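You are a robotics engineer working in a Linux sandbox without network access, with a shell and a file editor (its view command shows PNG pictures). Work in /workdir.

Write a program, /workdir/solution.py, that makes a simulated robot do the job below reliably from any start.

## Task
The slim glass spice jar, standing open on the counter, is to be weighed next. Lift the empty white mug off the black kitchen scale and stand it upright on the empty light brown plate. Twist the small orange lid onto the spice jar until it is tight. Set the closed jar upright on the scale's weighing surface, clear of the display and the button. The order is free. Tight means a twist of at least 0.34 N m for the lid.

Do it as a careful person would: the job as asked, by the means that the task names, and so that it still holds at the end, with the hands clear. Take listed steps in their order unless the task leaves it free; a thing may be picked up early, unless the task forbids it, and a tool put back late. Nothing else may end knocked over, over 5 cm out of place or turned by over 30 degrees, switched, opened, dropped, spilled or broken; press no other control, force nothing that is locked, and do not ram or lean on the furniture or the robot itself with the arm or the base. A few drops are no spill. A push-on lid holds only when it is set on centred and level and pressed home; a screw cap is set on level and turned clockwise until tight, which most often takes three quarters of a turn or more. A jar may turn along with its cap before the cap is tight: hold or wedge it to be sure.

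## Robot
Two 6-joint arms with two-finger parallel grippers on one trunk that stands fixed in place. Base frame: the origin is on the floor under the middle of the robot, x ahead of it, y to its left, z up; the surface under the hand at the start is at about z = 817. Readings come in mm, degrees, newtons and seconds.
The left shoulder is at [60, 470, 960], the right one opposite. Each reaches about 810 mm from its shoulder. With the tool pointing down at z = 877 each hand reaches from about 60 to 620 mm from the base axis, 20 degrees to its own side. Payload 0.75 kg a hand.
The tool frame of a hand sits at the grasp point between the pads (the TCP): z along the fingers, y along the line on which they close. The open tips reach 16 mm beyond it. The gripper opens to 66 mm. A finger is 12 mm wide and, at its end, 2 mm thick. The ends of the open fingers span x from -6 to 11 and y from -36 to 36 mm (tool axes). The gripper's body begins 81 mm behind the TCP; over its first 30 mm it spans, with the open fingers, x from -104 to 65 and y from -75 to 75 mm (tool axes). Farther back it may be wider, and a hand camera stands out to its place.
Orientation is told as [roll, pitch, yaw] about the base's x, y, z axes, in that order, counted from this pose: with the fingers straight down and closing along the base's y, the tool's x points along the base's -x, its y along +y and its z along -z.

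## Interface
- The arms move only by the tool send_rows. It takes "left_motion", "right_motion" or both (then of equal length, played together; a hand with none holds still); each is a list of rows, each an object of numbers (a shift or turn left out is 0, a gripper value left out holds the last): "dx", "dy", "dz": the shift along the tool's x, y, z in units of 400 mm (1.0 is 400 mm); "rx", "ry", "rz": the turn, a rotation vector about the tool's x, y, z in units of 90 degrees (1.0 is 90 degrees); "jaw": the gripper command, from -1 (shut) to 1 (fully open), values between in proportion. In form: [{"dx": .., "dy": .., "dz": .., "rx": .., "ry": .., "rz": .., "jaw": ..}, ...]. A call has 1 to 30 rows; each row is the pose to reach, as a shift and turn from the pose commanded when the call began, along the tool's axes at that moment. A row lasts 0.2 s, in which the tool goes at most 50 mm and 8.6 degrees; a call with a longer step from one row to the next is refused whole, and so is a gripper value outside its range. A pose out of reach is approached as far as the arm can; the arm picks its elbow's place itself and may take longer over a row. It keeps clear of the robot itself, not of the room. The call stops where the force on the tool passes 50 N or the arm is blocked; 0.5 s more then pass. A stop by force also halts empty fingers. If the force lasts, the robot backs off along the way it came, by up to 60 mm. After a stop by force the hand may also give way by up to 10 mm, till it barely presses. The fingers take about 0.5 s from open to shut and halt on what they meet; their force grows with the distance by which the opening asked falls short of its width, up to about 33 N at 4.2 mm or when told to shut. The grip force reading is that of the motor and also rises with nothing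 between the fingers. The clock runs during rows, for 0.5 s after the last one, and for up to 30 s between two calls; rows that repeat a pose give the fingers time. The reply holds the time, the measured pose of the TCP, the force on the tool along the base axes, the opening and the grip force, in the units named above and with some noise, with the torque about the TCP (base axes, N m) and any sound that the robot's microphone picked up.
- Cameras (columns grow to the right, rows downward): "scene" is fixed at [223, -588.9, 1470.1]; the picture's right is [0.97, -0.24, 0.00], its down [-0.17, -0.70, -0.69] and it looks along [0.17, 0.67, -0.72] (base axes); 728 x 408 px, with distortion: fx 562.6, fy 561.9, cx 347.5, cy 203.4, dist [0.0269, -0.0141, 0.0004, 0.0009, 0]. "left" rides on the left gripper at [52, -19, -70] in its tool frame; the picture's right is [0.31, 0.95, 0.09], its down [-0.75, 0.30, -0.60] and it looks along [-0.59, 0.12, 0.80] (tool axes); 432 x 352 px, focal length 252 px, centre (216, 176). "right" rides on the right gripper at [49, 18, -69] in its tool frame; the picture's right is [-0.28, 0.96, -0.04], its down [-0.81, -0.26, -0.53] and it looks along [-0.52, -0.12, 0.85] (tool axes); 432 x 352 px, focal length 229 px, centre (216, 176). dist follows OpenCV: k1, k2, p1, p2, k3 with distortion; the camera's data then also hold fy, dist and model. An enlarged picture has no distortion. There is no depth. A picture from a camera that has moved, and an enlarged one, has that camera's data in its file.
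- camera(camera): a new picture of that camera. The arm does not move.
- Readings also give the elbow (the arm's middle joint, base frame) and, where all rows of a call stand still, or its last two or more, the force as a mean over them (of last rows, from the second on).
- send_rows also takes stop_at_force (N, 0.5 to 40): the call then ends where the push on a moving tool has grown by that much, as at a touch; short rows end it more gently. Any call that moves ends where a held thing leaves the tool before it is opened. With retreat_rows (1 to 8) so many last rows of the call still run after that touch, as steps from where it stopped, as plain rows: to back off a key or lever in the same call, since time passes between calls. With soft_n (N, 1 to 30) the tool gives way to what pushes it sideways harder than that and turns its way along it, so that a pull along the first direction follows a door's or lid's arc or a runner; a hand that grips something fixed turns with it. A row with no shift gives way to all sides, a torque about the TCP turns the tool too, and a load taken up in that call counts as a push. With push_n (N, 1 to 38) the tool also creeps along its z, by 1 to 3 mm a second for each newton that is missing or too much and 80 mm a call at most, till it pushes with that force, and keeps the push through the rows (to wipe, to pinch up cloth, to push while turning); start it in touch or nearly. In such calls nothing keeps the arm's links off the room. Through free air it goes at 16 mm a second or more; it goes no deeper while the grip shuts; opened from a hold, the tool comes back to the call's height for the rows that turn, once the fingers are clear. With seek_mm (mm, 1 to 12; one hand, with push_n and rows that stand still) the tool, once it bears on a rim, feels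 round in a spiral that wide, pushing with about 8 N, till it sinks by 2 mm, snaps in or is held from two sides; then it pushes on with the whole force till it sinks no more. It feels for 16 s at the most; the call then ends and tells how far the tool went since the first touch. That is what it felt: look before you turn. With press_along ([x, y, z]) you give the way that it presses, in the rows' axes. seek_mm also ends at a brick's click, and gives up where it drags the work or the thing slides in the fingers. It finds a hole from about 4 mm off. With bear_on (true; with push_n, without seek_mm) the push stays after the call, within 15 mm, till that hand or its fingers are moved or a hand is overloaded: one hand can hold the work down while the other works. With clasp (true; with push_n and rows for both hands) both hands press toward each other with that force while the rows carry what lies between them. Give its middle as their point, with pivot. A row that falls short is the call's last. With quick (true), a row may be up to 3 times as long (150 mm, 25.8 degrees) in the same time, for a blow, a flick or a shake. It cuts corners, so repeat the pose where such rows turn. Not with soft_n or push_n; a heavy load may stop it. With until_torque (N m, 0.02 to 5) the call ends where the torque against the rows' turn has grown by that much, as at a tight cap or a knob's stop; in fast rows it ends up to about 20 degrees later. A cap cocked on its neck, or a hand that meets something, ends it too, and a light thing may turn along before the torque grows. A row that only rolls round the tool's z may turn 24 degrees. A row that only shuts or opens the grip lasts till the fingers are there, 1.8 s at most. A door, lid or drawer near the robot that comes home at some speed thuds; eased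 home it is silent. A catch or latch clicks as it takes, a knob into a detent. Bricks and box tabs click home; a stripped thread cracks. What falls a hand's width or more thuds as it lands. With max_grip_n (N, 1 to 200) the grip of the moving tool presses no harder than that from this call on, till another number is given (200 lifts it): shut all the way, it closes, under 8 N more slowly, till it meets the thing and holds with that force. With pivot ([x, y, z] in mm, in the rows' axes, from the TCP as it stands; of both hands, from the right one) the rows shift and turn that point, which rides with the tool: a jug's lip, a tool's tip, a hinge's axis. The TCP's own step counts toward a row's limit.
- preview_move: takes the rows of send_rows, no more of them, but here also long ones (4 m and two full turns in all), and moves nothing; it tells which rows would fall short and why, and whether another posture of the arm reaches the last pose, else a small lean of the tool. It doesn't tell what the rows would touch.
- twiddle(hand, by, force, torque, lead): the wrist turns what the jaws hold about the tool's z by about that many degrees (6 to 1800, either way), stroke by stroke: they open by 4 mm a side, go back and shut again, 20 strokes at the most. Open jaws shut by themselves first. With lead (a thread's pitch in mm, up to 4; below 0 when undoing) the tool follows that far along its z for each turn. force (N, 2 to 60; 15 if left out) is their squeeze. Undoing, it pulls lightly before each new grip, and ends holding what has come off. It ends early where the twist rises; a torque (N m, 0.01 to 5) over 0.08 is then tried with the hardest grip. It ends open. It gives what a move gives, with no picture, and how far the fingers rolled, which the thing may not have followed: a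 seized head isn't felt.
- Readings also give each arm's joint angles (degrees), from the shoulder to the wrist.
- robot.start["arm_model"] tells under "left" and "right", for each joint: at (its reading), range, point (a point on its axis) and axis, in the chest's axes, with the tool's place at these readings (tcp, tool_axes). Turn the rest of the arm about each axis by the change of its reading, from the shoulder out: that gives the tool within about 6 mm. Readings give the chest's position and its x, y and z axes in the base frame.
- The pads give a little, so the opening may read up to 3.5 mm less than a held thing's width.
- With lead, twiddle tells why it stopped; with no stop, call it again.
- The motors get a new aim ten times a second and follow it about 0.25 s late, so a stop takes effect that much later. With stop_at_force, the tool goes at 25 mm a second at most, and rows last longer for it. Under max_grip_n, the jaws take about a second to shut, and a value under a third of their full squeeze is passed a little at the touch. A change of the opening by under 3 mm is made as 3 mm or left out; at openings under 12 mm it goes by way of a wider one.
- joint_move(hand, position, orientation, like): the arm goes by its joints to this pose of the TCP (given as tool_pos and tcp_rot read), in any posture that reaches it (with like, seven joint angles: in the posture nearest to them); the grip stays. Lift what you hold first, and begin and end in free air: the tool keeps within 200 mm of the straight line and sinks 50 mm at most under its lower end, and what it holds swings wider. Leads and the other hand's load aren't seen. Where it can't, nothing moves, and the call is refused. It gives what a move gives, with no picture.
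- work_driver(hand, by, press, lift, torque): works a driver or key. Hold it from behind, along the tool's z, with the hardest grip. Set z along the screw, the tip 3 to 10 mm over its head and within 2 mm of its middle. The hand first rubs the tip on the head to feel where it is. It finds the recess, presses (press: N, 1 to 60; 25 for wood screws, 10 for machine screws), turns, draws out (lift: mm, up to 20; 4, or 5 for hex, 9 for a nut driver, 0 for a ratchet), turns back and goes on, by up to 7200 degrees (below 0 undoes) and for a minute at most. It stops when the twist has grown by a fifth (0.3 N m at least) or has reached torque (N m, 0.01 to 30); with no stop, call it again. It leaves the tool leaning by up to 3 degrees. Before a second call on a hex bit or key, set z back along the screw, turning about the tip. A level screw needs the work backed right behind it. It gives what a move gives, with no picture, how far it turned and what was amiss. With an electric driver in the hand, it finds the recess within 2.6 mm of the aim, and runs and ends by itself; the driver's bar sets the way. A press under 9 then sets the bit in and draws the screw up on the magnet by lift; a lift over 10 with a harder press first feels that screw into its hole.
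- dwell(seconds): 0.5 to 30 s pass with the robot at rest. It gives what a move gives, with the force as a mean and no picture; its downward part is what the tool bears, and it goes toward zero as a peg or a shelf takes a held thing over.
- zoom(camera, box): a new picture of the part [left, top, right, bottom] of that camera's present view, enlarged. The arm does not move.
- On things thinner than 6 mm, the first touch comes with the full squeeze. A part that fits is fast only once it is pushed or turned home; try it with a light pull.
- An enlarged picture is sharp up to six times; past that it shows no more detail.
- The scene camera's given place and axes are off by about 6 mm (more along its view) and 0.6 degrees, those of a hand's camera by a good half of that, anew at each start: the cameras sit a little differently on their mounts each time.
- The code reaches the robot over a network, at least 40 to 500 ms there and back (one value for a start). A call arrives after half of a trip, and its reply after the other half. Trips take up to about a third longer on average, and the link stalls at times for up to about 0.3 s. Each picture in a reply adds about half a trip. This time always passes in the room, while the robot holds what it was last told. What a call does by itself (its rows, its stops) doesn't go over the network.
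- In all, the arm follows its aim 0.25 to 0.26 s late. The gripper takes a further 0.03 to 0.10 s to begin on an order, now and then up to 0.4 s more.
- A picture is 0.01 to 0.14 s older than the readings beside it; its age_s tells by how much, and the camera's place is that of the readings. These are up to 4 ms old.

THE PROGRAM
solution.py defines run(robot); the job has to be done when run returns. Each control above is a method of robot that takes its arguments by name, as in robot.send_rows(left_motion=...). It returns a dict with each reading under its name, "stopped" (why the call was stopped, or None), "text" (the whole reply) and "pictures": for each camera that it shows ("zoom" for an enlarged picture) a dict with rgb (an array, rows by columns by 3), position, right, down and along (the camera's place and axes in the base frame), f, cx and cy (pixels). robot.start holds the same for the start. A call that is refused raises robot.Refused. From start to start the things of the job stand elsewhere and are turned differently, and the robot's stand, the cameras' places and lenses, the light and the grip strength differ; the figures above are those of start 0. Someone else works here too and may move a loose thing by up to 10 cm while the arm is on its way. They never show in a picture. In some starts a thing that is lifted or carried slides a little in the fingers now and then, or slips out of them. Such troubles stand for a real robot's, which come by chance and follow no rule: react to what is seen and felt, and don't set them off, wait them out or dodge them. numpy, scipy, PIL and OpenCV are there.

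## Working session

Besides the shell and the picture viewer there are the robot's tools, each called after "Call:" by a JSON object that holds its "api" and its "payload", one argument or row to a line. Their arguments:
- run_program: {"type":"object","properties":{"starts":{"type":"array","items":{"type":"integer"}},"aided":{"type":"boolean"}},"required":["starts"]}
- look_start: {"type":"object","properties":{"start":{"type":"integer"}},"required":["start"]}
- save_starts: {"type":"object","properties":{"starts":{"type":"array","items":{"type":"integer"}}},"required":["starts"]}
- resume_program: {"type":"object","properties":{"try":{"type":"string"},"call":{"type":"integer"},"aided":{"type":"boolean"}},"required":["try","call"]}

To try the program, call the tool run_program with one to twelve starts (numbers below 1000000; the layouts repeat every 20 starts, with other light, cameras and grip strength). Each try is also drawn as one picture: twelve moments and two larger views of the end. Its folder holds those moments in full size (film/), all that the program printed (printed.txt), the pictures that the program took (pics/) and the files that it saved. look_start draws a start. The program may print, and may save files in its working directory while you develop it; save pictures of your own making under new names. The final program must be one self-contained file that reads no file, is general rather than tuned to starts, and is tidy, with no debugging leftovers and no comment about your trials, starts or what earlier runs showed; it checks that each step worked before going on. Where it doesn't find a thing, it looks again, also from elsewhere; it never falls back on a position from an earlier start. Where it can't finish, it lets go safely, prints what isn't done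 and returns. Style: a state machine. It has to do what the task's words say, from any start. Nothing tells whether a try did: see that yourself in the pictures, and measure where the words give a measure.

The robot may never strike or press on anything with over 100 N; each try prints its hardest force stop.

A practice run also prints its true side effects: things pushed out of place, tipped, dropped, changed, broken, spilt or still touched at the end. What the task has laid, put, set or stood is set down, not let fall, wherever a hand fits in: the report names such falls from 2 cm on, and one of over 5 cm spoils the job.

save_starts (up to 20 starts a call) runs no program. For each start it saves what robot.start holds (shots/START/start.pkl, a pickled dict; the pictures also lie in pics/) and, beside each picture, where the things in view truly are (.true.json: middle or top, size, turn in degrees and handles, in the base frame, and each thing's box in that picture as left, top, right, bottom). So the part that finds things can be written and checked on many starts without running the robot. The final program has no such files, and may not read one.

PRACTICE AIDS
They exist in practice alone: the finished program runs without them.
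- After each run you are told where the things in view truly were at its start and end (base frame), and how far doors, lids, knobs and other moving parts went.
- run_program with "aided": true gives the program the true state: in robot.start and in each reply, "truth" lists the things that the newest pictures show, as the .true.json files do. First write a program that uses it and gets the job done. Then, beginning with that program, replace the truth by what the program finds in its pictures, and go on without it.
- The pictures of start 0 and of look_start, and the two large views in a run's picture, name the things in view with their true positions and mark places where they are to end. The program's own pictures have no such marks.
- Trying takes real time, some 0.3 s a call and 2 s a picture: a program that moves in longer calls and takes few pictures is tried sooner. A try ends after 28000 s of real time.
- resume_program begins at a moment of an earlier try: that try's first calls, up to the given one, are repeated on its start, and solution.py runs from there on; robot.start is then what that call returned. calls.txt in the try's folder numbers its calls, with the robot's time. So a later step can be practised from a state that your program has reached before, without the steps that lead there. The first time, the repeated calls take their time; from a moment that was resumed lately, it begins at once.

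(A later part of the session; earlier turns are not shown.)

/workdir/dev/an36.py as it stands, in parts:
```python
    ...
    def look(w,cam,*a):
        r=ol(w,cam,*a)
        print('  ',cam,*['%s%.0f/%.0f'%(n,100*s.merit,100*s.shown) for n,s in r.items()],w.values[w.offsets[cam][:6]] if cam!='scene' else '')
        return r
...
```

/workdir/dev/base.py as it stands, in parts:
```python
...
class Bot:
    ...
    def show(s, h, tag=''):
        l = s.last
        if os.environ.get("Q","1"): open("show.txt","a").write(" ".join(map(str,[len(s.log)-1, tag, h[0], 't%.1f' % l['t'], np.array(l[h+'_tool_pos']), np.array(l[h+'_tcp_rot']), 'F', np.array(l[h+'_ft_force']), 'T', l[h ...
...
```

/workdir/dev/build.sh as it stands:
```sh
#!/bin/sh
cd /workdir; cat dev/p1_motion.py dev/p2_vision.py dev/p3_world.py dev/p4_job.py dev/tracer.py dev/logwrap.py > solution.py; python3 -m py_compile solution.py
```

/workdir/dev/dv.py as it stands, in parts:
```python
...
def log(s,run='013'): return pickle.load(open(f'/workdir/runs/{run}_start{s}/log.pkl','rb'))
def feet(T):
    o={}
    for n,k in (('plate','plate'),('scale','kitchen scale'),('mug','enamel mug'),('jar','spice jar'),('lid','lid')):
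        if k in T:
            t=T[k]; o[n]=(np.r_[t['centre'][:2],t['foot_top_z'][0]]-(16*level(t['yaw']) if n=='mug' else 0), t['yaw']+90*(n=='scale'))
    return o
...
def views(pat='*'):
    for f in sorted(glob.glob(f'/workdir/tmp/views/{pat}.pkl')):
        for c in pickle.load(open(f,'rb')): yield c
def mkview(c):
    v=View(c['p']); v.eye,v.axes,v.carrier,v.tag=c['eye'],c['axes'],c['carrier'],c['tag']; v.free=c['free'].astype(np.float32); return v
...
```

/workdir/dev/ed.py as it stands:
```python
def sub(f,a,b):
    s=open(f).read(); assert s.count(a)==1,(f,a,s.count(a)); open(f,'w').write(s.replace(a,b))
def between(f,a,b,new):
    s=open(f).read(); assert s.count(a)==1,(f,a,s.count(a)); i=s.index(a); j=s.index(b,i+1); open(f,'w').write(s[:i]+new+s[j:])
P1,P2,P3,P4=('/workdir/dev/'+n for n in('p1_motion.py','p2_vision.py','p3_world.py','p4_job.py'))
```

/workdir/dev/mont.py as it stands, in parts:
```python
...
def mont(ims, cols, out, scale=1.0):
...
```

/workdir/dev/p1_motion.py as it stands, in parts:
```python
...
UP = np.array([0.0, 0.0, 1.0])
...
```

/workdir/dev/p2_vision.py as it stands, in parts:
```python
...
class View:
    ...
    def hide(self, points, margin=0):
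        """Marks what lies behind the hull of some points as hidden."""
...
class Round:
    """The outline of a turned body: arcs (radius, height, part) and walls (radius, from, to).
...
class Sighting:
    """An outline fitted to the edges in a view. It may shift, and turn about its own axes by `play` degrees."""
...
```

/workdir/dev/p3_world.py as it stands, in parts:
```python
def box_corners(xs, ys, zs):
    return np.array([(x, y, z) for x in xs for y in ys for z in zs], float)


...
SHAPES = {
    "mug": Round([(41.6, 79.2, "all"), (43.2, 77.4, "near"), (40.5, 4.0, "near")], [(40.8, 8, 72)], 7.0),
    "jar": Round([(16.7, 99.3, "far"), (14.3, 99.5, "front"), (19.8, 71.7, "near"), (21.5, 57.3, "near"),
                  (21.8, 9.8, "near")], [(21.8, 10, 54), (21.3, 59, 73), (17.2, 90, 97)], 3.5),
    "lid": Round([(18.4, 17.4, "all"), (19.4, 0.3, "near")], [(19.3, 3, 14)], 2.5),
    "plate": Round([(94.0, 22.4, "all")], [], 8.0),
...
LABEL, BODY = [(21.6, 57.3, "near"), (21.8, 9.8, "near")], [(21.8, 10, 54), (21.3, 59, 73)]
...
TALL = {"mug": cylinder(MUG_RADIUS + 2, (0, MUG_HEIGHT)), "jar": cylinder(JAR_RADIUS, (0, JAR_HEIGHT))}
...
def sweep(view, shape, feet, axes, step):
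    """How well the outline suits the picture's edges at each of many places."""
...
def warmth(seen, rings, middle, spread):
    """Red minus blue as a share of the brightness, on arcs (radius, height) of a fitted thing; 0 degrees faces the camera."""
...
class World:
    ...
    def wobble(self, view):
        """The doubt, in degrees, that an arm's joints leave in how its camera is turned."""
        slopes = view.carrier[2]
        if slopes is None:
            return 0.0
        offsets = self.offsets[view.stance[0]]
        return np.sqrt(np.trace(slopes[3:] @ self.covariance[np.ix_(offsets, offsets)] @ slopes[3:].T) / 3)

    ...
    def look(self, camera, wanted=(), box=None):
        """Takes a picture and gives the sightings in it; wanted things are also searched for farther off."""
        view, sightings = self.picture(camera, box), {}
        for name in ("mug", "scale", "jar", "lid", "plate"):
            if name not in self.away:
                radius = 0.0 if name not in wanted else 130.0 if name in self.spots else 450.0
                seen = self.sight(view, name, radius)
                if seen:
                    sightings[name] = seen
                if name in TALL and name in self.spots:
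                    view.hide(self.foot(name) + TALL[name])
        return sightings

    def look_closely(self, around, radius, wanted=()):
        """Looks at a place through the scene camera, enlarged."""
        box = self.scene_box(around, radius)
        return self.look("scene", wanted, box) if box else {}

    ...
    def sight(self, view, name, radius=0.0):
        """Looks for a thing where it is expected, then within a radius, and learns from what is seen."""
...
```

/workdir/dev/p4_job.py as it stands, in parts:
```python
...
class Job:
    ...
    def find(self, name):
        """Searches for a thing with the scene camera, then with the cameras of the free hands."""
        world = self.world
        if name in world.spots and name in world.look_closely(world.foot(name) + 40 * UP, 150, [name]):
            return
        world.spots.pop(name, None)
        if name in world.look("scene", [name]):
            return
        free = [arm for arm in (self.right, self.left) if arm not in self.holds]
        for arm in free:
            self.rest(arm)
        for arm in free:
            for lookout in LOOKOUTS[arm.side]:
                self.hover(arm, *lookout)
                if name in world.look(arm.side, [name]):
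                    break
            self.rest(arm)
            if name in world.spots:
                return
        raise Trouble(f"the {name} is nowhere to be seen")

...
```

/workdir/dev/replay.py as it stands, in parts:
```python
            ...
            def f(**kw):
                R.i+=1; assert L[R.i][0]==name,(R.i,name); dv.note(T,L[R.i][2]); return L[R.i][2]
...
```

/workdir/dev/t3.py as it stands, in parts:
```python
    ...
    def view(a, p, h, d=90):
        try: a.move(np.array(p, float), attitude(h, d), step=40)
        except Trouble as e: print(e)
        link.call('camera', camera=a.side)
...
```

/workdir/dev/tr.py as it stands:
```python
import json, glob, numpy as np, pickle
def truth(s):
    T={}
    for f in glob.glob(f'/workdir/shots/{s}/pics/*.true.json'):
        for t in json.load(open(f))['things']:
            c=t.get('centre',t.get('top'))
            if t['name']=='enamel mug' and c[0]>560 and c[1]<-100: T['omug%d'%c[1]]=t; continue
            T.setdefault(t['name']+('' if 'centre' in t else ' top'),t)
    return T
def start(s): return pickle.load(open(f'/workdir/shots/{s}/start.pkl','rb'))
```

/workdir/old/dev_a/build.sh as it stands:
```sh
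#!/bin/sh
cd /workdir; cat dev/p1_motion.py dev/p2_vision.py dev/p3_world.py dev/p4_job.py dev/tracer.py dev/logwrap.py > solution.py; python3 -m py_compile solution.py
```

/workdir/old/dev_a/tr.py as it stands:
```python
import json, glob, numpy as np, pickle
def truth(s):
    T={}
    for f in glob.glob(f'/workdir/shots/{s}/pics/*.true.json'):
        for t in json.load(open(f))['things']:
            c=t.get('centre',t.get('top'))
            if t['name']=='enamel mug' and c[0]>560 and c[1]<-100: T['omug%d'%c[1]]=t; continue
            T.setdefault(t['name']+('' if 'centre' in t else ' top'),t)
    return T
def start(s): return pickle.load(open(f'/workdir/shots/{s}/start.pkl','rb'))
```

View /workdir/tmp/v.png

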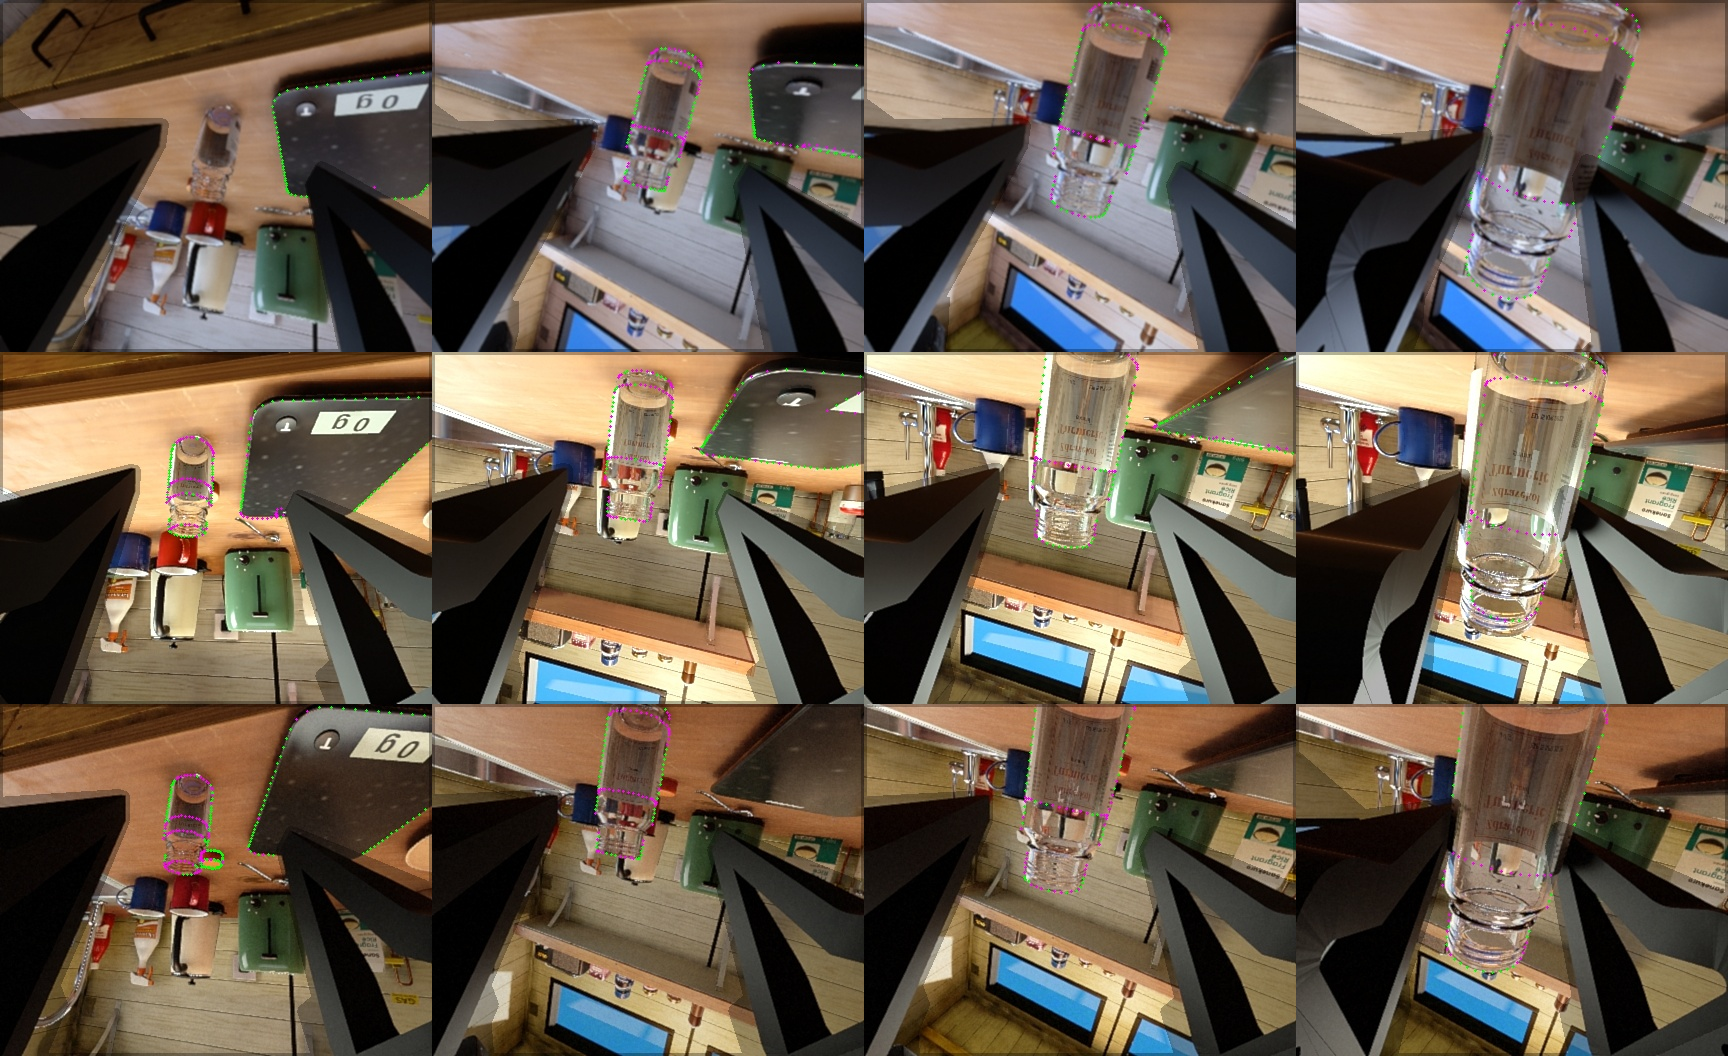

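```bash
cd /workdir/dev && export OMP_NUM_THREADS=1; ls ../tmp/views | sed 's/_start.*//' | uniq -c; timeout 560 python3 replay.py ../runs/024_start{71,73,75,76,77,79,80,81,85} ../runs/020_start68 ../runs/022_start62; ls ../tmp/views | grep -c 02; sed -n '50,60p' dv.py
```

```text
      6 016
      7 017
11
def bare(c):
    w=World.__new__(World); w.values=np.array([c['counter']]); w.height=np.array([0]); w.jar_state=c['state']; return w
```

```bash
cd /workdir/dev && export OMP_NUM_THREADS=1; cat > an38.py <<'E'
from dv import *
from multiprocessing import Pool
def shapes(part):
    L=[(21.6,57.3,part),(21.8,9.8,part)] if part else []
    return {("open","above"):Round([(16.7, 99.3, "far"), (14.3, 99.5, "front"), (19.8, 71.7, "near")]+L,BODY+[(17.2,90,97)],3.5),
    ("open", "beside"): Round(L + [(16.5, 99.3, "near"), (20.0, 0.5, "near")], BODY + [(17.0, 86, 97)], 3.5),
    ("closed", "above"): Round(L + [(18.4, 102.6, "all"), (19.4, 85.5, "near")], BODY + [(19.3, 88, 99)], 3.5),
    ("closed", "beside"): Round(L + [(19.0, 102.2, "near"), (19.4, 85.5, "near"), (20.0, 0.5, "near")],BODY + [(19.3, 88, 99)], 3.5)}
V=[shapes(p) for p in('near','far',None)]
def one(f):
    o=[]
    for c in pickle.load(open(f,'rb')):
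        if 'jar' not in c['est']: continue
        v=mkview(c); held='jar' in c['away']
        if held and (c['cam']!='left' or 'left' not in c['holds']): continue
        foot,ax=(c['holds']['left'][1:3] if held else (c['est']['jar'][0],np.eye(3)))
        k=(c['state'],'above' if v.eye[2]>c['counter']+140 else 'beside')
        S=[Sighting(v,s[k],foot,ax,(0,0,0),3,3.6) for s in V]
        if S[0].shown<.6: continue
        o.append((c['tag'].split('_')[0],(c['cam'],)+k+(held,),[s.merit for s in S],[s.foot-foot for s in S]))
    return o
A=sum(Pool(2).map(one,sorted(glob.glob('/workdir/tmp/views/02*.pkl'))),[])
np.set_printoptions(precision=2)
for k in sorted({a[1] for a in A}):
    M=np.array([a[2] for a in A if a[1]==k]); E=np.array([a[3] for a in A if a[1]==k]); low=M[:,0]<.46
    print(k,len(M),low.sum(),'low:',np.median(M[low],0) if low.any() else '','all:',np.median(M,0),'err',np.median(np.linalg.norm(E[low],axis=2),0) if low.any() else '')
E
python3 an38.py
```

```text
('left', 'closed', 'beside', True) 69 29 low: [0.43 0.44 0.52] all: [0.48 0.41 0.53] err [1.59 1.66 1.61]
('left', 'open', 'above', False) 24 18 low: [0.32 0.28 0.29] all: [0.38 0.35 0.38] err [2.19 2.   2.  ]
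('left', 'open', 'beside', False) 29 16 low: [0.4  0.4  0.52] all: [0.45 0.4  0.54] err [1.4  1.84 1.8 ]
('right', 'open', 'above', False) 61 23 low: [0.26 0.27 0.32] all: [0.52 0.36 0.5 ] err [1.52 1.75 1.56]
('right', 'open', 'beside', False) 1 0 low:  all: [0.63 0.35 0.57] err 
('scene', 'closed', 'above', False) 21 1 low: [0.18 0.06 0.03] all: [0.65 0.53 0.68] err [7.86 3.97 5.08]
('scene', 'open', 'above', False) 28 2 low: [0.41 0.33 0.42] all: [0.6  0.4  0.52] err [1.35 1.11 1.41]
```

```bash
cd /workdir/dev && cat > /tmp/e.py <<'E'
from ed import *
sub(P4,'''                if name in world.look(arm.side, [name]):
                    sighted = True
                elif name not in world.look_closely(foot + 40 * UP, 150, [name]):
''','''                sightings = world.look(arm.side, [name])
                # Glass can be too faint to show; the scale beside the jar then vouches for the camera.
                sighted |= name in sightings or (name == "jar" and "scale" in sightings)
                if name not in sightings and name not in world.look_closely(foot + 40 * UP, 150, [name]):
''')
sub(P3,'''            if name not in self.away:
                radius = 0.0 if name not in wanted else 130.0 if name in self.spots else 450.0
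                seen = self.sight(view, name, radius)
                if seen:
                    sightings[name] = seen
                if name in TALL and name in self.spots:
                    view.hide(self.foot(name) + TALL[name])
''','''            if name in self.away or (name == "plate" and name not in wanted and self.wobble(view) > 2.0):
                continue
            seen = self.sight(view, name, 0.0 if name not in wanted else 130.0 if name in self.spots else 450.0)
            if seen:
                sightings[name] = seen
            if name in TALL and name in self.spots:
                view.hide(self.foot(name) + TALL[name])
''')
E
PYTHONPATH=. python3 /tmp/e.py; sh build.sh
```

```text
(no output)
```

Call:
{"api": "run_program", "payload": {
  "starts": [74,70,82,84,86,87,88,89],
  "aided": true
}}

```text
start 74: the program ran to its end; ended at 270 s after 207 calls; force stops 0; side effects: none; picture: runs/025_start74/film.png
truly, at the start (base frame, mm): enamel mug middle [408.0, -35.0, 887.0], turned 85.0 degrees; plate top [366.0, 180.0, 838.0], turned 79.0 degrees; spice jar middle [278.0, -186.0, 879.0], turned -40.0 degrees; lid middle [444.0, -256.0, 838.0], turned 55.0 degrees; kitchen scale tare button middle [298.0, -95.0, 849.0], slid to -0.0 (shut 0.0, open 2.0); slice of bread middle [629.0, 654.0, 845.0]; side plate middle [626.0, 651.0, 839.0], turned -93.0 degrees; measuring jug middle [592.0, 435.0, 902.0], turned -124.0 degrees; kitchen scale middle [389.0, -49.0, 838.0], turned -95.0 degrees; light switch rocker middle [283.0, 770.0, 1302.0], turned to 7.0 degrees (shut -7.0, open 7.0); enamel mug middle [577.0, -288.0, 869.0], turned 147.0 degrees; enamel mug middle [576.0, -413.0, 869.0], turned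 -143.0 degrees; teaspoon middle [548.0, -79.0, 837.0], turned 79.0 degrees; left hob knob middle [735.0, 596.0, 845.0], turned to 0.0 degrees (shut 0.0, open 175.0); toaster browning dial middle [669.0, -162.0, 867.0], turned to 100.0 degrees (shut 0.0, open 250.0); toaster cancel button middle [675.0, -102.0, 867.0], slid to -0.0 (shut 0.0, open 2.0)
truly, at the end (base frame, mm): enamel mug middle [371.0, 192.0, 878.0], turned 88.0 degrees; spice jar middle [410.0, -53.0, 897.0], turned -39.0 degrees; kitchen scale pan top [407.0, -50.0, 847.0], turned -95.0 degrees; plate middle [366.0, 180.0, 841.0], turned 79.0 degrees; kitchen scale tare button middle [298.0, -95.0, 849.0], slid to -0.0 (shut 0.0, open 2.0); lid middle [410.0, -53.0, 942.0], turned 162.0 degrees; dish brush middle [296.0, -680.0, 849.0], turned 104.0 degrees; enamel mug middle [577.0, -288.0, 869.0], turned 147.0 degrees; enamel mug middle [576.0, -413.0, 869.0], turned -143.0 degrees; kitchen scale middle [389.0, -49.0, 838.0], turned -95.0 degrees; measuring jug middle [592.0, 435.0, 902.0], turned -124.0 degrees
truly, parts that move: kitchen scale tare button slides from 0 (shut) to 2 (open) mm: -0 at the start, -0 to -0 on the way, -0 at the end; light switch rocker turns from -7 (shut) to 7 (open) degrees: 7 at the start, 7 to 7 on the way, 7 at the end; left hob knob turns from 0 (shut) to 175 (open) degrees: 0 at the start, 0 to 0 on the way, 0 at the end; toaster browning dial turns from 0 (shut) to 250 (open) degrees: 100 at the start, 100 to 100 on the way, 100 at the end; toaster cancel button slides from 0 (shut) to 2 (open) mm: -0 at the start, -0 to -0 on the way, -0 at the end; toaster lever slides from 0 (shut) to 76 (open) mm: -0 at the start, -0 to -0 on the way, -0 at the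 end; kettle switch turns from 0 (shut) to 14 (open) degrees: 0 at the start, 0 to 0 on the way, 0 at the end; utensil drawer slides from 0 (shut) to 380 (open) mm: 0 at the start, 0 to 0 on the way, 0 at the end
The job is done.

start 70: the program ran to its end; ended at 280 s after 202 calls; force stops 0; side effects: none; picture: runs/025_start70/film.png
truly, at the start (base frame, mm): enamel mug middle [451.0, 85.0, 878.0], turned 87.0 degrees; plate top [408.0, 315.0, 829.0], turned -149.0 degrees; spice jar middle [341.0, -67.0, 870.0], turned -127.0 degrees; kitchen scale tare button middle [343.0, 20.0, 839.0], slid to -0.0 (shut 0.0, open 2.0); kitchen scale middle [432.0, 70.0, 829.0], turned -93.0 degrees; plate middle [408.0, 315.0, 832.0], turned -149.0 degrees; lid middle [521.0, -152.0, 829.0], turned 55.0 degrees; teaspoon middle [600.0, 39.0, 827.0], turned 117.0 degrees; enamel mug middle [639.0, -156.0, 860.0], turned 154.0 degrees
truly, at the end (base frame, mm): enamel mug middle [412.0, 328.0, 869.0], turned 84.0 degrees; spice jar middle [457.0, 66.0, 888.0], turned -134.0 degrees; kitchen scale pan top [450.0, 70.0, 838.0], turned -93.0 degrees; plate middle [408.0, 315.0, 832.0], turned -149.0 degrees; dish brush middle [395.0, -605.0, 840.0], turned 98.0 degrees; lid middle [457.0, 66.0, 933.0], turned 140.0 degrees; kitchen scale middle [432.0, 70.0, 829.0], turned -93.0 degrees; kitchen scale tare button middle [343.0, 20.0, 839.0], slid to -0.0 (shut 0.0, open 2.0); measuring jug middle [595.0, 556.0, 893.0], turned -134.0 degrees; enamel mug middle [653.0, -281.0, 860.0], turned -136.0 degrees
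truly, parts that move: kitchen scale tare button slides from 0 (shut) to 2 (open) mm: -0 at the start, -0 to -0 on the way, -0 at the end; toaster browning dial turns from 0 (shut) to 250 (open) degrees: 100 at the start, 100 to 100 on the way, 100 at the end; toaster cancel button slides from 0 (shut) to 2 (open) mm: -0 at the start, -0 to -0 on the way, -0 at the end; kettle switch turns from 0 (shut) to 14 (open) degrees: 0 at the start, 0 to 0 on the way, 0 at the end; utensil drawer slides from 0 (shut) to 380 (open) mm: 0 at the start, 0 to 0 on the way, 0 at the end; kettle lid turns from 0 (shut) to 82 (open) degrees: -0 at the start, -0 to -0 on the way, -0 at the end; timer dial turns from 0 (shut) to 355 (open) degrees: 0 at the start, 0 to 0 on the way, 0 at the end; toaster lever slides from 0 (shut) to 76 (open) mm: -0 at the start, -0 to -0 on the way, -0 at the end
The job is done.

start 82: the program ran to its end; ended at 251 s after 198 calls; force stops 0; side effects: none; picture: runs/025_start82/film.png
truly, at the start (base frame, mm): enamel mug middle [431.0, 98.0, 883.0], turned 100.0 degrees; plate top [450.0, 285.0, 833.0], turned -108.0 degrees; spice jar middle [333.0, -99.0, 875.0], turned 40.0 degrees; kitchen scale middle [415.0, 80.0, 834.0], turned -80.0 degrees; kitchen scale tare button middle [340.0, 11.0, 844.0], slid to -0.0 (shut 0.0, open 2.0); lid middle [423.0, -79.0, 834.0], turned 126.0 degrees; plate middle [450.0, 285.0, 836.0], turned -108.0 degrees; teaspoon middle [572.0, -43.0, 832.0], turned 46.0 degrees; enamel mug middle [634.0, -139.0, 865.0], turned 157.0 degrees; toaster cancel button middle [701.0, 61.0, 863.0], slid to -0.0 (shut 0.0, open 2.0); enamel mug middle [654.0, -262.0, 865.0], turned -133.0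 degrees; toaster browning dial middle [705.0, 1.0, 863.0], turned to 100.0 degrees (shut 0.0, open 250.0); dish brush middle [421.0, -558.0, 844.0], turned 108.0 degrees
truly, at the end (base frame, mm): enamel mug middle [446.0, 299.0, 873.0], turned 106.0 degrees; spice jar middle [436.0, 78.0, 893.0], turned 40.0 degrees; kitchen scale pan top [433.0, 83.0, 843.0], turned -80.0 degrees; plate middle [450.0, 285.0, 836.0], turned -108.0 degrees; dish brush middle [421.0, -558.0, 844.0], turned 108.0 degrees; lid middle [436.0, 78.0, 937.0], turned -119.0 degrees; kitchen scale middle [415.0, 80.0, 834.0], turned -80.0 degrees; kitchen scale tare button middle [340.0, 11.0, 844.0], slid to -0.0 (shut 0.0, open 2.0); enamel mug middle [654.0, -262.0, 865.0], turned -133.0 degrees
truly, parts that move: kitchen scale tare button slides from 0 (shut) to 2 (open) mm: -0 at the start, -0 to -0 on the way, -0 at the end; toaster cancel button slides from 0 (shut) to 2 (open) mm: -0 at the start, -0 to -0 on the way, -0 at the end; toaster browning dial turns from 0 (shut) to 250 (open) degrees: 100 at the start, 100 to 100 on the way, 100 at the end; kettle switch turns from 0 (shut) to 14 (open) degrees: 0 at the start, 0 to 0 on the way, 0 at the end; utensil drawer slides from 0 (shut) to 380 (open) mm: 0 at the start, 0 to 0 on the way, 0 at the end; timer dial turns from 0 (shut) to 355 (open) degrees: 0 at the start, 0 to 0 on the way, 0 at the end; toaster lever slides from 0 (shut) to 76 (open) mm: -0 at the start, -0 to -0 on the way, -0 at the end
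The job is done.

start 84: the program ran to its end; ended at 278 s after 199 calls; force stops 0; side effects: none; picture: runs/025_start84/film.png
truly, at the start (base frame, mm): enamel mug middle [427.0, 40.0, 869.0], turned 83.0 degrees; plate top [443.0, 279.0, 820.0], turned 176.0 degrees; spice jar middle [308.0, -101.0, 861.0], turned 17.0 degrees; lid middle [409.0, -105.0, 820.0], turned 53.0 degrees; kitchen scale tare button middle [315.0, -16.0, 830.0], slid to -0.0 (shut 0.0, open 2.0); kitchen scale middle [407.0, 27.0, 820.0], turned -97.0 degrees; plate middle [443.0, 279.0, 823.0], turned 176.0 degrees; enamel mug middle [577.0, -217.0, 851.0], turned 146.0 degrees; teaspoon middle [584.0, -66.0, 818.0], turned 145.0 degrees; enamel mug middle [574.0, -342.0, 851.0], turned -144.0 degrees; toaster browning dial middle [673.0, -93.0, 849.0], turned to 100.0 degrees (shut 0.0, open 250.0); toaster cancel button middle [680.0, -33.0, 849.0], slid to -0.0 (shut 0.0, open 2.0)
truly, at the end (base frame, mm): enamel mug middle [452.0, 290.0, 860.0], turned 80.0 degrees; spice jar middle [426.0, 21.0, 879.0], turned 16.0 degrees; kitchen scale pan top [425.0, 25.0, 829.0], turned -97.0 degrees; plate middle [445.0, 278.0, 823.0], turned 176.0 degrees; dish brush middle [273.0, -610.0, 830.0], turned 93.0 degrees; lid middle [426.0, 21.0, 923.0], turned -92.0 degrees; enamel mug middle [574.0, -342.0, 851.0], turned -144.0 degrees; kitchen scale tare button middle [315.0, -16.0, 830.0], slid to -0.0 (shut 0.0, open 2.0); kitchen scale middle [407.0, 27.0, 820.0], turned -97.0 degrees; enamel mug middle [577.0, -217.0, 851.0], turned 146.0 degrees
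truly, parts that move: kitchen scale tare button slides from 0 (shut) to 2 (open) mm: -0 at the start, -0 to -0 on the way, -0 at the end; toaster browning dial turns from 0 (shut) to 250 (open) degrees: 100 at the start, 100 to 100 on the way, 100 at the end; toaster cancel button slides from 0 (shut) to 2 (open) mm: -0 at the start, -0 to -0 on the way, -0 at the end; kettle switch turns from 0 (shut) to 14 (open) degrees: 0 at the start, 0 to 0 on the way, 0 at the end; toaster lever slides from 0 (shut) to 76 (open) mm: -0 at the start, -0 to -0 on the way, -0 at the end; utensil drawer slides from 0 (shut) to 380 (open) mm: 0 at the start, 0 to 0 on the way, 0 at the end; timer dial turns from 0 (shut) to 355 (open) degrees: 0 at the start, 0 to 0 on the way, 0 at the end
The job is done.

start 86: the program ran to its end; ended at 306 s after 237 calls; force stops 0; side effects: none; picture: runs/025_start86/film.png
truly, at the start (base frame, mm): enamel mug middle [442.0, 88.0, 880.0], turned 91.0 degrees; plate top [491.0, 293.0, 831.0], turned 144.0 degrees; spice jar middle [355.0, -80.0, 872.0], turned -92.0 degrees; kitchen scale tare button middle [339.0, 17.0, 841.0], slid to -0.0 (shut 0.0, open 2.0); lid middle [530.0, -108.0, 831.0], turned 113.0 degrees; kitchen scale middle [425.0, 73.0, 831.0], turned -89.0 degrees; enamel mug middle [637.0, -153.0, 862.0], turned 156.0 degrees; plate middle [491.0, 293.0, 834.0], turned 144.0 degrees; enamel mug middle [656.0, -276.0, 862.0], turned -134.0 degrees; teaspoon middle [633.0, -6.0, 829.0], turned 57.0 degrees; toaster browning dial middle [709.0, -14.0, 860.0], turned to 100.0 degrees (shut 0.0, open 250.0); utensil drawer middle [534.0, -95.0, 638.0], slid to 0.0 (shut 0.0, open 380.0)
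truly, at the end (base frame, mm): enamel mug middle [491.0, 304.0, 871.0], turned 90.0 degrees; spice jar middle [443.0, 71.0, 890.0], turned -93.0 degrees; kitchen scale pan top [443.0, 73.0, 840.0], turned -89.0 degrees; plate middle [491.0, 293.0, 834.0], turned 144.0 degrees; lid middle [443.0, 71.0, 935.0], turned -82.0 degrees; dish brush middle [398.0, -629.0, 842.0], turned 94.0 degrees; kitchen scale middle [425.0, 73.0, 831.0], turned -89.0 degrees; kitchen scale tare button middle [339.0, 17.0, 841.0], slid to -0.0 (shut 0.0, open 2.0); measuring jug middle [505.0, 614.0, 895.0], turned -39.0 degrees; enamel mug middle [656.0, -276.0, 862.0], turned -134.0 degrees
truly, parts that move: kitchen scale tare button slides from 0 (shut) to 2 (open) mm: -0 at the start, -0 to -0 on the way, -0 at the end; toaster browning dial turns from 0 (shut) to 250 (open) degrees: 100 at the start, 100 to 100 on the way, 100 at the end; utensil drawer slides from 0 (shut) to 380 (open) mm: 0 at the start, 0 to 0 on the way, 0 at the end; kettle switch turns from 0 (shut) to 14 (open) degrees: 0 at the start, 0 to 0 on the way, 0 at the end; kettle lid turns from 0 (shut) to 82 (open) degrees: -0 at the start, -0 to -0 on the way, -0 at the end; toaster cancel button slides from 0 (shut) to 2 (open) mm: -0 at the start, -0 to -0 on the way, -0 at the end; timer dial turns from 0 (shut) to 355 (open) degrees: 0 at the start, 0 to 0 on the way, 0 at the end; toaster lever slides from 0 (shut) to 76 (open) mm: -0 at the start, -0 to -0 on the way, -0 at the end
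take_mug: the left hand's camera does not show the mug
take_mug: the left hand's camera does not show the mug
The job is done.

start 87: the program ran to its end; ended at 304 s after 210 calls; force stops 0; side effects: none; picture: runs/025_start87/film.png
truly, at the start (base frame, mm): enamel mug middle [462.0, -6.0, 868.0], turned 83.0 degrees; plate top [432.0, 222.0, 819.0], turned -25.0 degrees; spice jar middle [361.0, -141.0, 860.0], turned 149.0 degrees; kitchen scale pan top [460.0, -21.0, 828.0], turned -97.0 degrees; lid middle [461.0, -182.0, 819.0], turned 107.0 degrees; kitchen scale tare button middle [351.0, -63.0, 829.0], slid to -0.0 (shut 0.0, open 2.0); kitchen scale middle [443.0, -19.0, 819.0], turned -97.0 degrees; plate middle [432.0, 222.0, 822.0], turned -25.0 degrees; enamel mug middle [644.0, -233.0, 850.0], turned 152.0 degrees; teaspoon middle [601.0, -98.0, 817.0], turned 101.0 degrees; enamel mug middle [653.0, -358.0, 850.0], turned -138.0 degrees; toaster browning dial middle [728.0, -101.0, 848.0], turned to 100.0 degrees (shut 0.0, open 250.0)
truly, at the end (base frame, mm): enamel mug middle [435.0, 233.0, 859.0], turned 83.0 degrees; spice jar middle [463.0, -26.0, 878.0], turned 149.0 degrees; kitchen scale pan top [460.0, -21.0, 828.0], turned -97.0 degrees; plate middle [436.0, 220.0, 822.0], turned -25.0 degrees; kitchen scale tare button middle [351.0, -63.0, 829.0], slid to -0.0 (shut 0.0, open 2.0); dish brush middle [389.0, -647.0, 830.0], turned 93.0 degrees; lid middle [463.0, -26.0, 922.0], turned -178.0 degrees; kitchen scale middle [443.0, -19.0, 819.0], turned -97.0 degrees; enamel mug middle [653.0, -358.0, 850.0], turned -138.0 degrees; enamel mug middle [644.0, -233.0, 850.0], turned 152.0 degrees
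truly, parts that move: kitchen scale tare button slides from 0 (shut) to 2 (open) mm: -0 at the start, -0 to -0 on the way, -0 at the end; toaster browning dial turns from 0 (shut) to 250 (open) degrees: 100 at the start, 100 to 100 on the way, 100 at the end; toaster cancel button slides from 0 (shut) to 2 (open) mm: -0 at the start, -0 to -0 on the way, -0 at the end; toaster lever slides from 0 (shut) to 76 (open) mm: -0 at the start, -0 to -0 on the way, -0 at the end; utensil drawer slides from 0 (shut) to 380 (open) mm: 0 at the start, 0 to 0 on the way, 0 at the end; kettle switch turns from 0 (shut) to 14 (open) degrees: 0 at the start, 0 to 0 on the way, 0 at the end; timer dial turns from 0 (shut) to 355 (open) degrees: 0 at the start, 0 to 0 on the way, 0 at the end
The job is done.

start 88: the program ran to its end; ended at 272 s after 227 calls; force stops 0; side effects: none; picture: runs/025_start88/film.png
truly, at the start (base frame, mm): enamel mug middle [477.0, -31.0, 885.0], turned 68.0 degrees; plate top [560.0, 154.0, 836.0], turned -5.0 degrees; spice jar middle [385.0, -185.0, 877.0], turned 66.0 degrees; kitchen scale pan top [471.0, -45.0, 845.0], turned -112.0 degrees; kitchen scale tare button middle [354.0, -57.0, 846.0], slid to -0.0 (shut 0.0, open 2.0); lid middle [550.0, -227.0, 836.0], turned 119.0 degrees; kitchen scale middle [455.0, -38.0, 836.0], turned -112.0 degrees; plate middle [560.0, 154.0, 839.0], turned -5.0 degrees; enamel mug middle [646.0, -309.0, 867.0], turned 145.0 degrees; enamel mug middle [641.0, -434.0, 867.0], turned -145.0 degrees; teaspoon middle [644.0, -148.0, 834.0], turned 36.0 degrees
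truly, at the end (base frame, mm): enamel mug middle [567.0, 167.0, 876.0], turned 72.0 degrees; plate top [560.0, 154.0, 836.0], turned -5.0 degrees; spice jar middle [476.0, -48.0, 895.0], turned 68.0 degrees; kitchen scale pan top [471.0, -45.0, 845.0], turned -112.0 degrees; kitchen scale tare button middle [354.0, -57.0, 846.0], slid to -0.0 (shut 0.0, open 2.0); lid middle [476.0, -48.0, 940.0], turned 164.0 degrees; dish brush middle [348.0, -684.0, 847.0], turned 99.0 degrees; plate middle [560.0, 154.0, 839.0], turned -5.0 degrees; kitchen scale middle [455.0, -38.0, 836.0], turned -112.0 degrees; enamel mug middle [646.0, -309.0, 867.0], turned 145.0 degrees; enamel mug middle [641.0, -434.0, 867.0], turned -145.0 degrees
truly, parts that move: kitchen scale tare button slides from 0 (shut) to 2 (open) mm: -0 at the start, -0 to -0 on the way, -0 at the end; toaster browning dial turns from 0 (shut) to 250 (open) degrees: 100 at the start, 100 to 100 on the way, 100 at the end; toaster cancel button slides from 0 (shut) to 2 (open) mm: -0 at the start, -0 to -0 on the way, -0 at the end; toaster lever slides from 0 (shut) to 76 (open) mm: -0 at the start, -0 to -0 on the way, -0 at the end; utensil drawer slides from 0 (shut) to 380 (open) mm: 0 at the start, 0 to 0 on the way, 0 at the end; kettle switch turns from 0 (shut) to 14 (open) degrees: 0 at the start, 0 to 0 on the way, 0 at the end; timer dial turns from 0 (shut) to 355 (open) degrees: 0 at the start, 0 to 0 on the way, 0 at the end; right hob knob turns from 0 (shut) to 175 (open) degrees: 0 at the start, 0 to 0 on the way, 0 at the end
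The job is done.

start 89: the program ran to its end; ended at 281 s after 229 calls; force stops 0; side effects: none; picture: runs/025_start89/film.png
truly, at the start (base frame, mm): enamel mug middle [444.0, 27.0, 880.0], turned 84.0 degrees; plate top [373.0, 296.0, 831.0], turned 170.0 degrees; spice jar middle [392.0, -138.0, 872.0], turned -1.0 degrees; kitchen scale tare button middle [334.0, -33.0, 841.0], slid to -0.0 (shut 0.0, open 2.0); kitchen scale middle [425.0, 14.0, 831.0], turned -96.0 degrees; plate middle [373.0, 296.0, 834.0], turned 170.0 degrees; lid middle [543.0, -134.0, 831.0], turned 52.0 degrees; teaspoon middle [637.0, -61.0, 829.0], turned 151.0 degrees; enamel mug middle [645.0, -236.0, 862.0], turned 153.0 degrees
truly, at the end (base frame, mm): enamel mug middle [379.0, 308.0, 871.0], turned 82.0 degrees; spice jar middle [445.0, 8.0, 890.0], turned -6.0 degrees; kitchen scale pan top [443.0, 12.0, 840.0], turned -96.0 degrees; plate middle [373.0, 296.0, 834.0], turned 170.0 degrees; measuring jug middle [550.0, 508.0, 895.0], turned -37.0 degrees; kitchen scale tare button middle [334.0, -33.0, 841.0], slid to -0.0 (shut 0.0, open 2.0); lid middle [445.0, 8.0, 935.0], turned -156.0 degrees; dish brush middle [409.0, -660.0, 842.0], turned 94.0 degrees; kitchen scale middle [425.0, 14.0, 831.0], turned -96.0 degrees; enamel mug middle [656.0, -360.0, 862.0], turned -137.0 degrees
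truly, parts that move: kitchen scale tare button slides from 0 (shut) to 2 (open) mm: -0 at the start, -0 to -0 on the way, -0 at the end; toaster browning dial turns from 0 (shut) to 250 (open) degrees: 100 at the start, 100 to 100 on the way, 100 at the end; toaster cancel button slides from 0 (shut) to 2 (open) mm: -0 at the start, -0 to -0 on the way, -0 at the end; utensil drawer slides from 0 (shut) to 380 (open) mm: 0 at the start, 0 to 0 on the way, 0 at the end; toaster lever slides from 0 (shut) to 76 (open) mm: -0 at the start, -0 to -0 on the way, -0 at the end; kettle switch turns from 0 (shut) to 14 (open) degrees: 0 at the start, 0 to 0 on the way, 0 at the end; timer dial turns from 0 (shut) to 355 (open) degrees: 0 at the start, 0 to 0 on the way, 0 at the end
The job is done.
```

```bash
cd /workdir/runs && grep -B40 -m1 '== take_mug' 025_start86/show.txt | grep -E 'look left|==' | cut -c1-110; python3 - <<'E'
import glob,re,sys,cv2
sys.path.insert(0,'../dev'); from mont import mont
o=[]
for d in sorted(glob.glob('01[7-9]_*')+glob.glob('02*_*')):
    S=open(d+'/show.txt').read().splitlines()
    k=[i for i,l in enumerate(S) if '== take_mug' in l]
    if not k: continue
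    ls=[l for l in S[:k[0]] if 'look left' in l][-2:]
    m=[int((re.findall(r' mug(\d+)',l) or [0])[0]) for l in ls]; o.append((min(m),d[1:4]+d[9:],m))
print(len(o)); print(*[(d,m) for _,d,m in sorted(o)[:10]])
d='025_start86';S=open(d+'/show.txt').read().splitlines();k=[i for i,l in enumerate(S) if '== take_mug' in l]
ls=[l for l in S[:k[0]] if 'look left' in l]
mont([cv2.imread(d+'/v%03dl.jpg'%int(l.split()[0])) for l in [ls[3],ls[4],ls[-2],ls[-1]]],4,'/workdir/tmp/v.png')
E
```

```text
13 == calibrate t30 m[-6.5  3.4 -3.1] j[-4.4  2.9 -3.1] l[-3.9  5.4 -3.1]
16   look left mug52 jar59 lid75
18   look left plate85
20   look left mug74 scale49 lid72
20 == calibrate t41 m[ 1.3 -0.2 -0.8] j[ 1.7 -0.5 -0.8] l[ 1.5  0.5 -0.8]
22   look left lid74 NO-mug
29 == recover t49 j[ 2.  -0.7 -1. ] l[ 1.4 -0.  -1. ]
35   look left mug68 jar58 lid75
37   look left plate84
39   look left scale51 lid76
39 == calibrate t64 m[ 0.5  1.6 -1. ] j[ 0.2  0.  -1. ] l[-0.4  1.4 -1. ]
41   look left lid72 NO-mug
48 == recover t72 j[ 1.2 -0.3 -1.1] l[ 0.5  0.7 -1.1]
54   look left mug71 jar58 lid71
56   look left plate87
58   look left mug74 scale55 lid73
58 == calibrate t87 m[ 1.5  0.6 -1.2] j[ 1.1 -0.1 -1.2] l[ 0.5  0.9 -1.2]
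60   look left mug72 lid73
62   look left mug67 lid76
65 == take_mug t96 m[ 2.7  1.8 -1.8] j[ 1.9 -0.7 -1.8] l[ 1.4 -0.  -1.8]
59
('20_78', [50, 70]) ('24_76', [51, 65]) ('20_60', [57, 66]) ('24_79', [64, 58]) ('17_40', [59, 68]) ('24_80', [60, 60]) ('24_73', [71, 61]) ('20_65', [62, 68]) ('22_67', [68, 62]) ('18_53', [72, 63])
```

View /workdir/tmp/v.png

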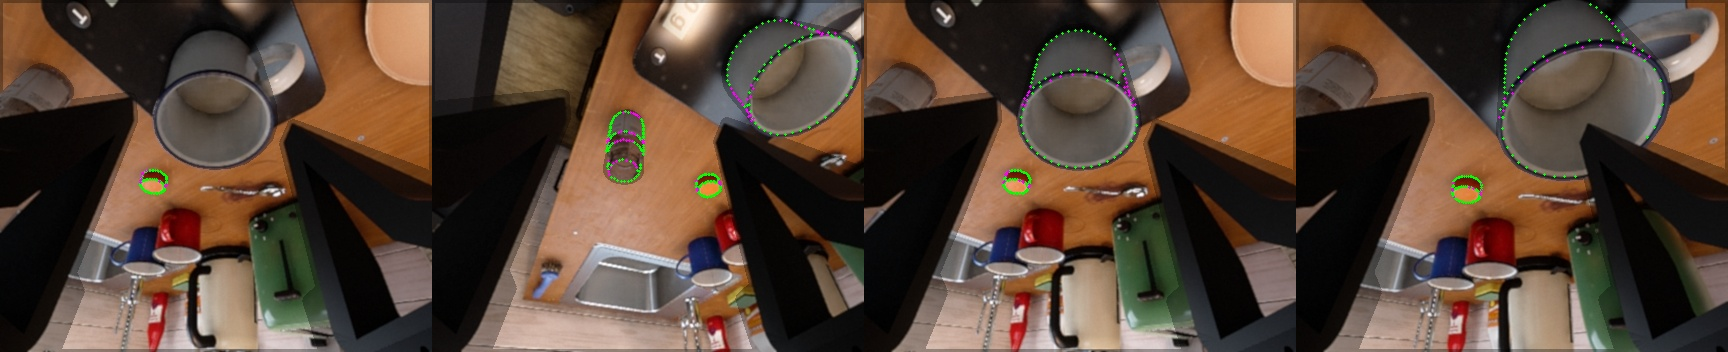

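```bash
cd /workdir/dev && export OMP_NUM_THREADS=1; timeout 400 python3 replay.py ../runs/025_start{86,74,82,84,87,88,89,70}; cat > an39.py <<'E'
from dv import *
from multiprocessing import Pool
def stat(s):
    o=warmth(s,((41,25),(41,45),(41,62)),0,60); i=warmth(s,((39,60),(39,70)),180,70)
    return (np.median(o),np.median(i)) if len(o) and len(i) else None
def one(f):
    o=[]; st=int(f.split('start')[1][:-4])
    L=pickle.load(open('/workdir/runs/'+f.split('/')[-1][:-4]+'/log.pkl','rb')); M={}
    for _,_,r in L:
        for t in r.get('truth') or []:
            if t['name']=='enamel mug' and t['centre'][0]>565 and t['centre'][1]<-125: M[round(t['centre'][1]/20)]=feet({'enamel mug':t})['mug'][0]
    M=[M[k] for k in sorted(M,reverse=True)]
    for c in pickle.load(open(f,'rb')):
        if 'mug' not in c['est'] or 'mug' in c['away'] or 'scale' not in c['est']: continue
        v=mkview(c); e=c['est']['scale'][0]-c['true']['scale'][0]
        for k,p in zip(('white','red','blue'),[c['est']['mug'][0]]+[m+e for m in M]):
            s=Sighting(v,SHAPES['mug'],p,np.eye(3),(0,0,0),3,6)
            if s.shown>.45 and s.merit>.42 and stat(s): o.append((k,c['tag'],s.merit,*stat(s)))
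    return o
A=sum(Pool(2).map(one,sorted(glob.glob('/workdir/tmp/views/02*.pkl'))),[])
np.set_printoptions(precision=2)
for k in('white','red','blue'):
    B=sorted([a for a in A if a[0]==k],key=lambda a:a[3]-a[4]); d=np.array([a[3]-a[4] for a in B])
    print(k,len(B),d[:8],d[-8:],[b[1] for b in B[:4]+B[-3:]])
E
python3 an39.py
```

```text
white 216 [-0.06 -0.05 -0.04 -0.04 -0.04 -0.04 -0.04 -0.04] [0.09 0.09 0.09 0.09 0.11 0.12 0.12 0.12] ['25_86_62l', '24_71_16l', '24_71_24l', '24_73_24l', '24_85_66s', '24_85_190s', '24_85_188s']
red 211 [-0.05 -0.05  0.02  0.03  0.03  0.03  0.04  0.04] [0.8  0.8  0.8  0.8  0.81 0.81 0.81 0.82] ['25_87_73s', '25_87_210s', '24_77_87l', '20_68_184l', '25_74_20l', '24_77_79l', '24_76_4s']
blue 184 [-0.39 -0.39 -0.38 -0.38 -0.38 -0.36 -0.36 -0.35] [0.03 0.03 0.03 0.04 0.06 0.07 0.09 0.12] ['25_86_4s', '25_86_62l', '25_86_237s', '25_86_101s', '25_70_187l', '24_80_177l', '24_80_179l']
```

```bash
cd /workdir/dev && cat > an40.py <<'E'
from dv import *
for c in views('025_start86'):
    if c['tag'] not in('25_86_22l','25_86_41l','25_86_60l'): continue
    v=mkview(c); p=c['est']['mug'][0]; print(c['tag'],p,c['true']['mug'][0],c['counter'],c['est']['scale'])
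    s=Sighting(v,SHAPES['mug'],p,np.eye(3),(0,0,0),3,6); print(' direct %.2f'%s.merit,s.foot-p)
    for step in(5,2.5):
        t=np.arange(-15,16,step); feet=p+box_corners(t,t,[0]); sc=sweep(v,SHAPES['mug'],feet,np.eye(3),step)
        for k in np.argsort(-sc)[:4]:
            s=Sighting(v,SHAPES['mug'],feet[k],np.eye(3),(.2,.2,0),3,6); o=warmth(s,((41,25),(41,45),(41,62)),0,60); i=warmth(s,((39,60),(39,70)),180,70)
            print('  ',step,feet[k]-p,'%.2f %.2f'%(sc[k],s.merit),s.foot-p,'%.2f %.2f'%(np.median(o),np.median(i)))
E
python3 an40.py
```

```text
25_86_22l [443.6  71.8 839.2] [442.3  72.  840. ] 821.2100409177 (array([427. ,  72.1, 821.2]), np.float64(0.6850681556663801))
 direct 0.72 [-0.2 -1.7 -0.5]
   5 [ 0. -5.  0.] 0.63 0.41 [-0.6 -3.9  1.2] 0.01 0.04
   5 [0. 0. 0.] 0.62 0.74 [-0.3 -1.7 -0.5] 0.01 0.05
   5 [ 5. -5.  0.] 0.52 0.43 [ 0.6 -3.5  1.6] 0.01 0.04
   5 [5. 0. 0.] 0.51 0.39 [ 1.7 -1.5  1.9] 0.01 0.04
   2.5 [ 0.  -2.5  0. ] 0.68 0.74 [-0.3 -1.7 -0.5] 0.01 0.05
   2.5 [ 2.5 -2.5  0. ] 0.61 0.37 [ 1.6 -2.1  1.6] 0.01 0.04
   2.5 [0. 0. 0.] 0.61 0.74 [-0.3 -1.7 -0.5] 0.01 0.05
   2.5 [ 0. -5.  0.] 0.58 0.41 [-0.6 -3.9  1.2] 0.01 0.04
25_86_41l [442.8  73.6 838.9] [442.3  72.  840. ] 820.9268459712334 (array([424.7,  72.9, 820.9]), np.float64(0.4810966759264868))
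 direct 0.62 [-0.3 -1.8  0.7]
   5 [ 0. -5.  0.] 0.64 0.43 [-0.1 -4.2  2. ] 0.01 0.04
   5 [0. 0. 0.] 0.56 0.64 [-0.4 -1.7  0.7] 0.01 0.05
   5 [ 5. -5.  0.] 0.56 0.37 [ 2.7 -3.8  1.4] 0.01 0.04
   5 [5. 0. 0.] 0.53 0.39 [ 2.5 -2.1  1.6] 0.01 0.04
   2.5 [ 0.  -2.5  0. ] 0.69 0.64 [-0.4 -1.7  0.7] 0.01 0.05
   2.5 [ 2.5 -2.5  0. ] 0.63 0.64 [-0.4 -1.7  0.7] 0.01 0.05
   2.5 [ 0. -5.  0.] 0.61 0.43 [-0.1 -4.2  2. ] 0.01 0.04
   2.5 [0. 0. 0.] 0.59 0.64 [-0.4 -1.7  0.7] 0.01 0.05
25_86_60l [443.8  72.6 838.7] [442.3  72.  840. ] 820.7353228436081 (array([425.7,  72.7, 820.7]), np.float64(0.8074043491628231))
 direct 0.68 [ 0.1 -0.8  0.4]
   5 [0. 0. 0.] 0.64 0.69 [ 0.1 -0.7  0.4] 0.01 0.05
   5 [ 0. -5.  0.] 0.60 0.45 [ 0.4 -3.3  1.5] 0.01 0.04
   5 [5. 0. 0.] 0.57 0.39 [ 2.7 -1.1  1.1] 0.01 0.04
   5 [ 5. -5.  0.] 0.51 0.43 [ 1.  -2.9  2.1] 0.01 0.04
   2.5 [0. 0. 0.] 0.63 0.69 [ 0.1 -0.7  0.4] 0.01 0.05
   2.5 [ 0.  -2.5  0. ] 0.62 0.68 [ 0.1 -0.7  0.4] 0.01 0.05
   2.5 [ 2.5 -2.5  0. ] 0.62 0.69 [ 0.1 -0.7  0.4] 0.01 0.05
   2.5 [2.5 0.  0. ] 0.59 0.69 [ 0.1 -0.7  0.4] 0.01 0.05
```

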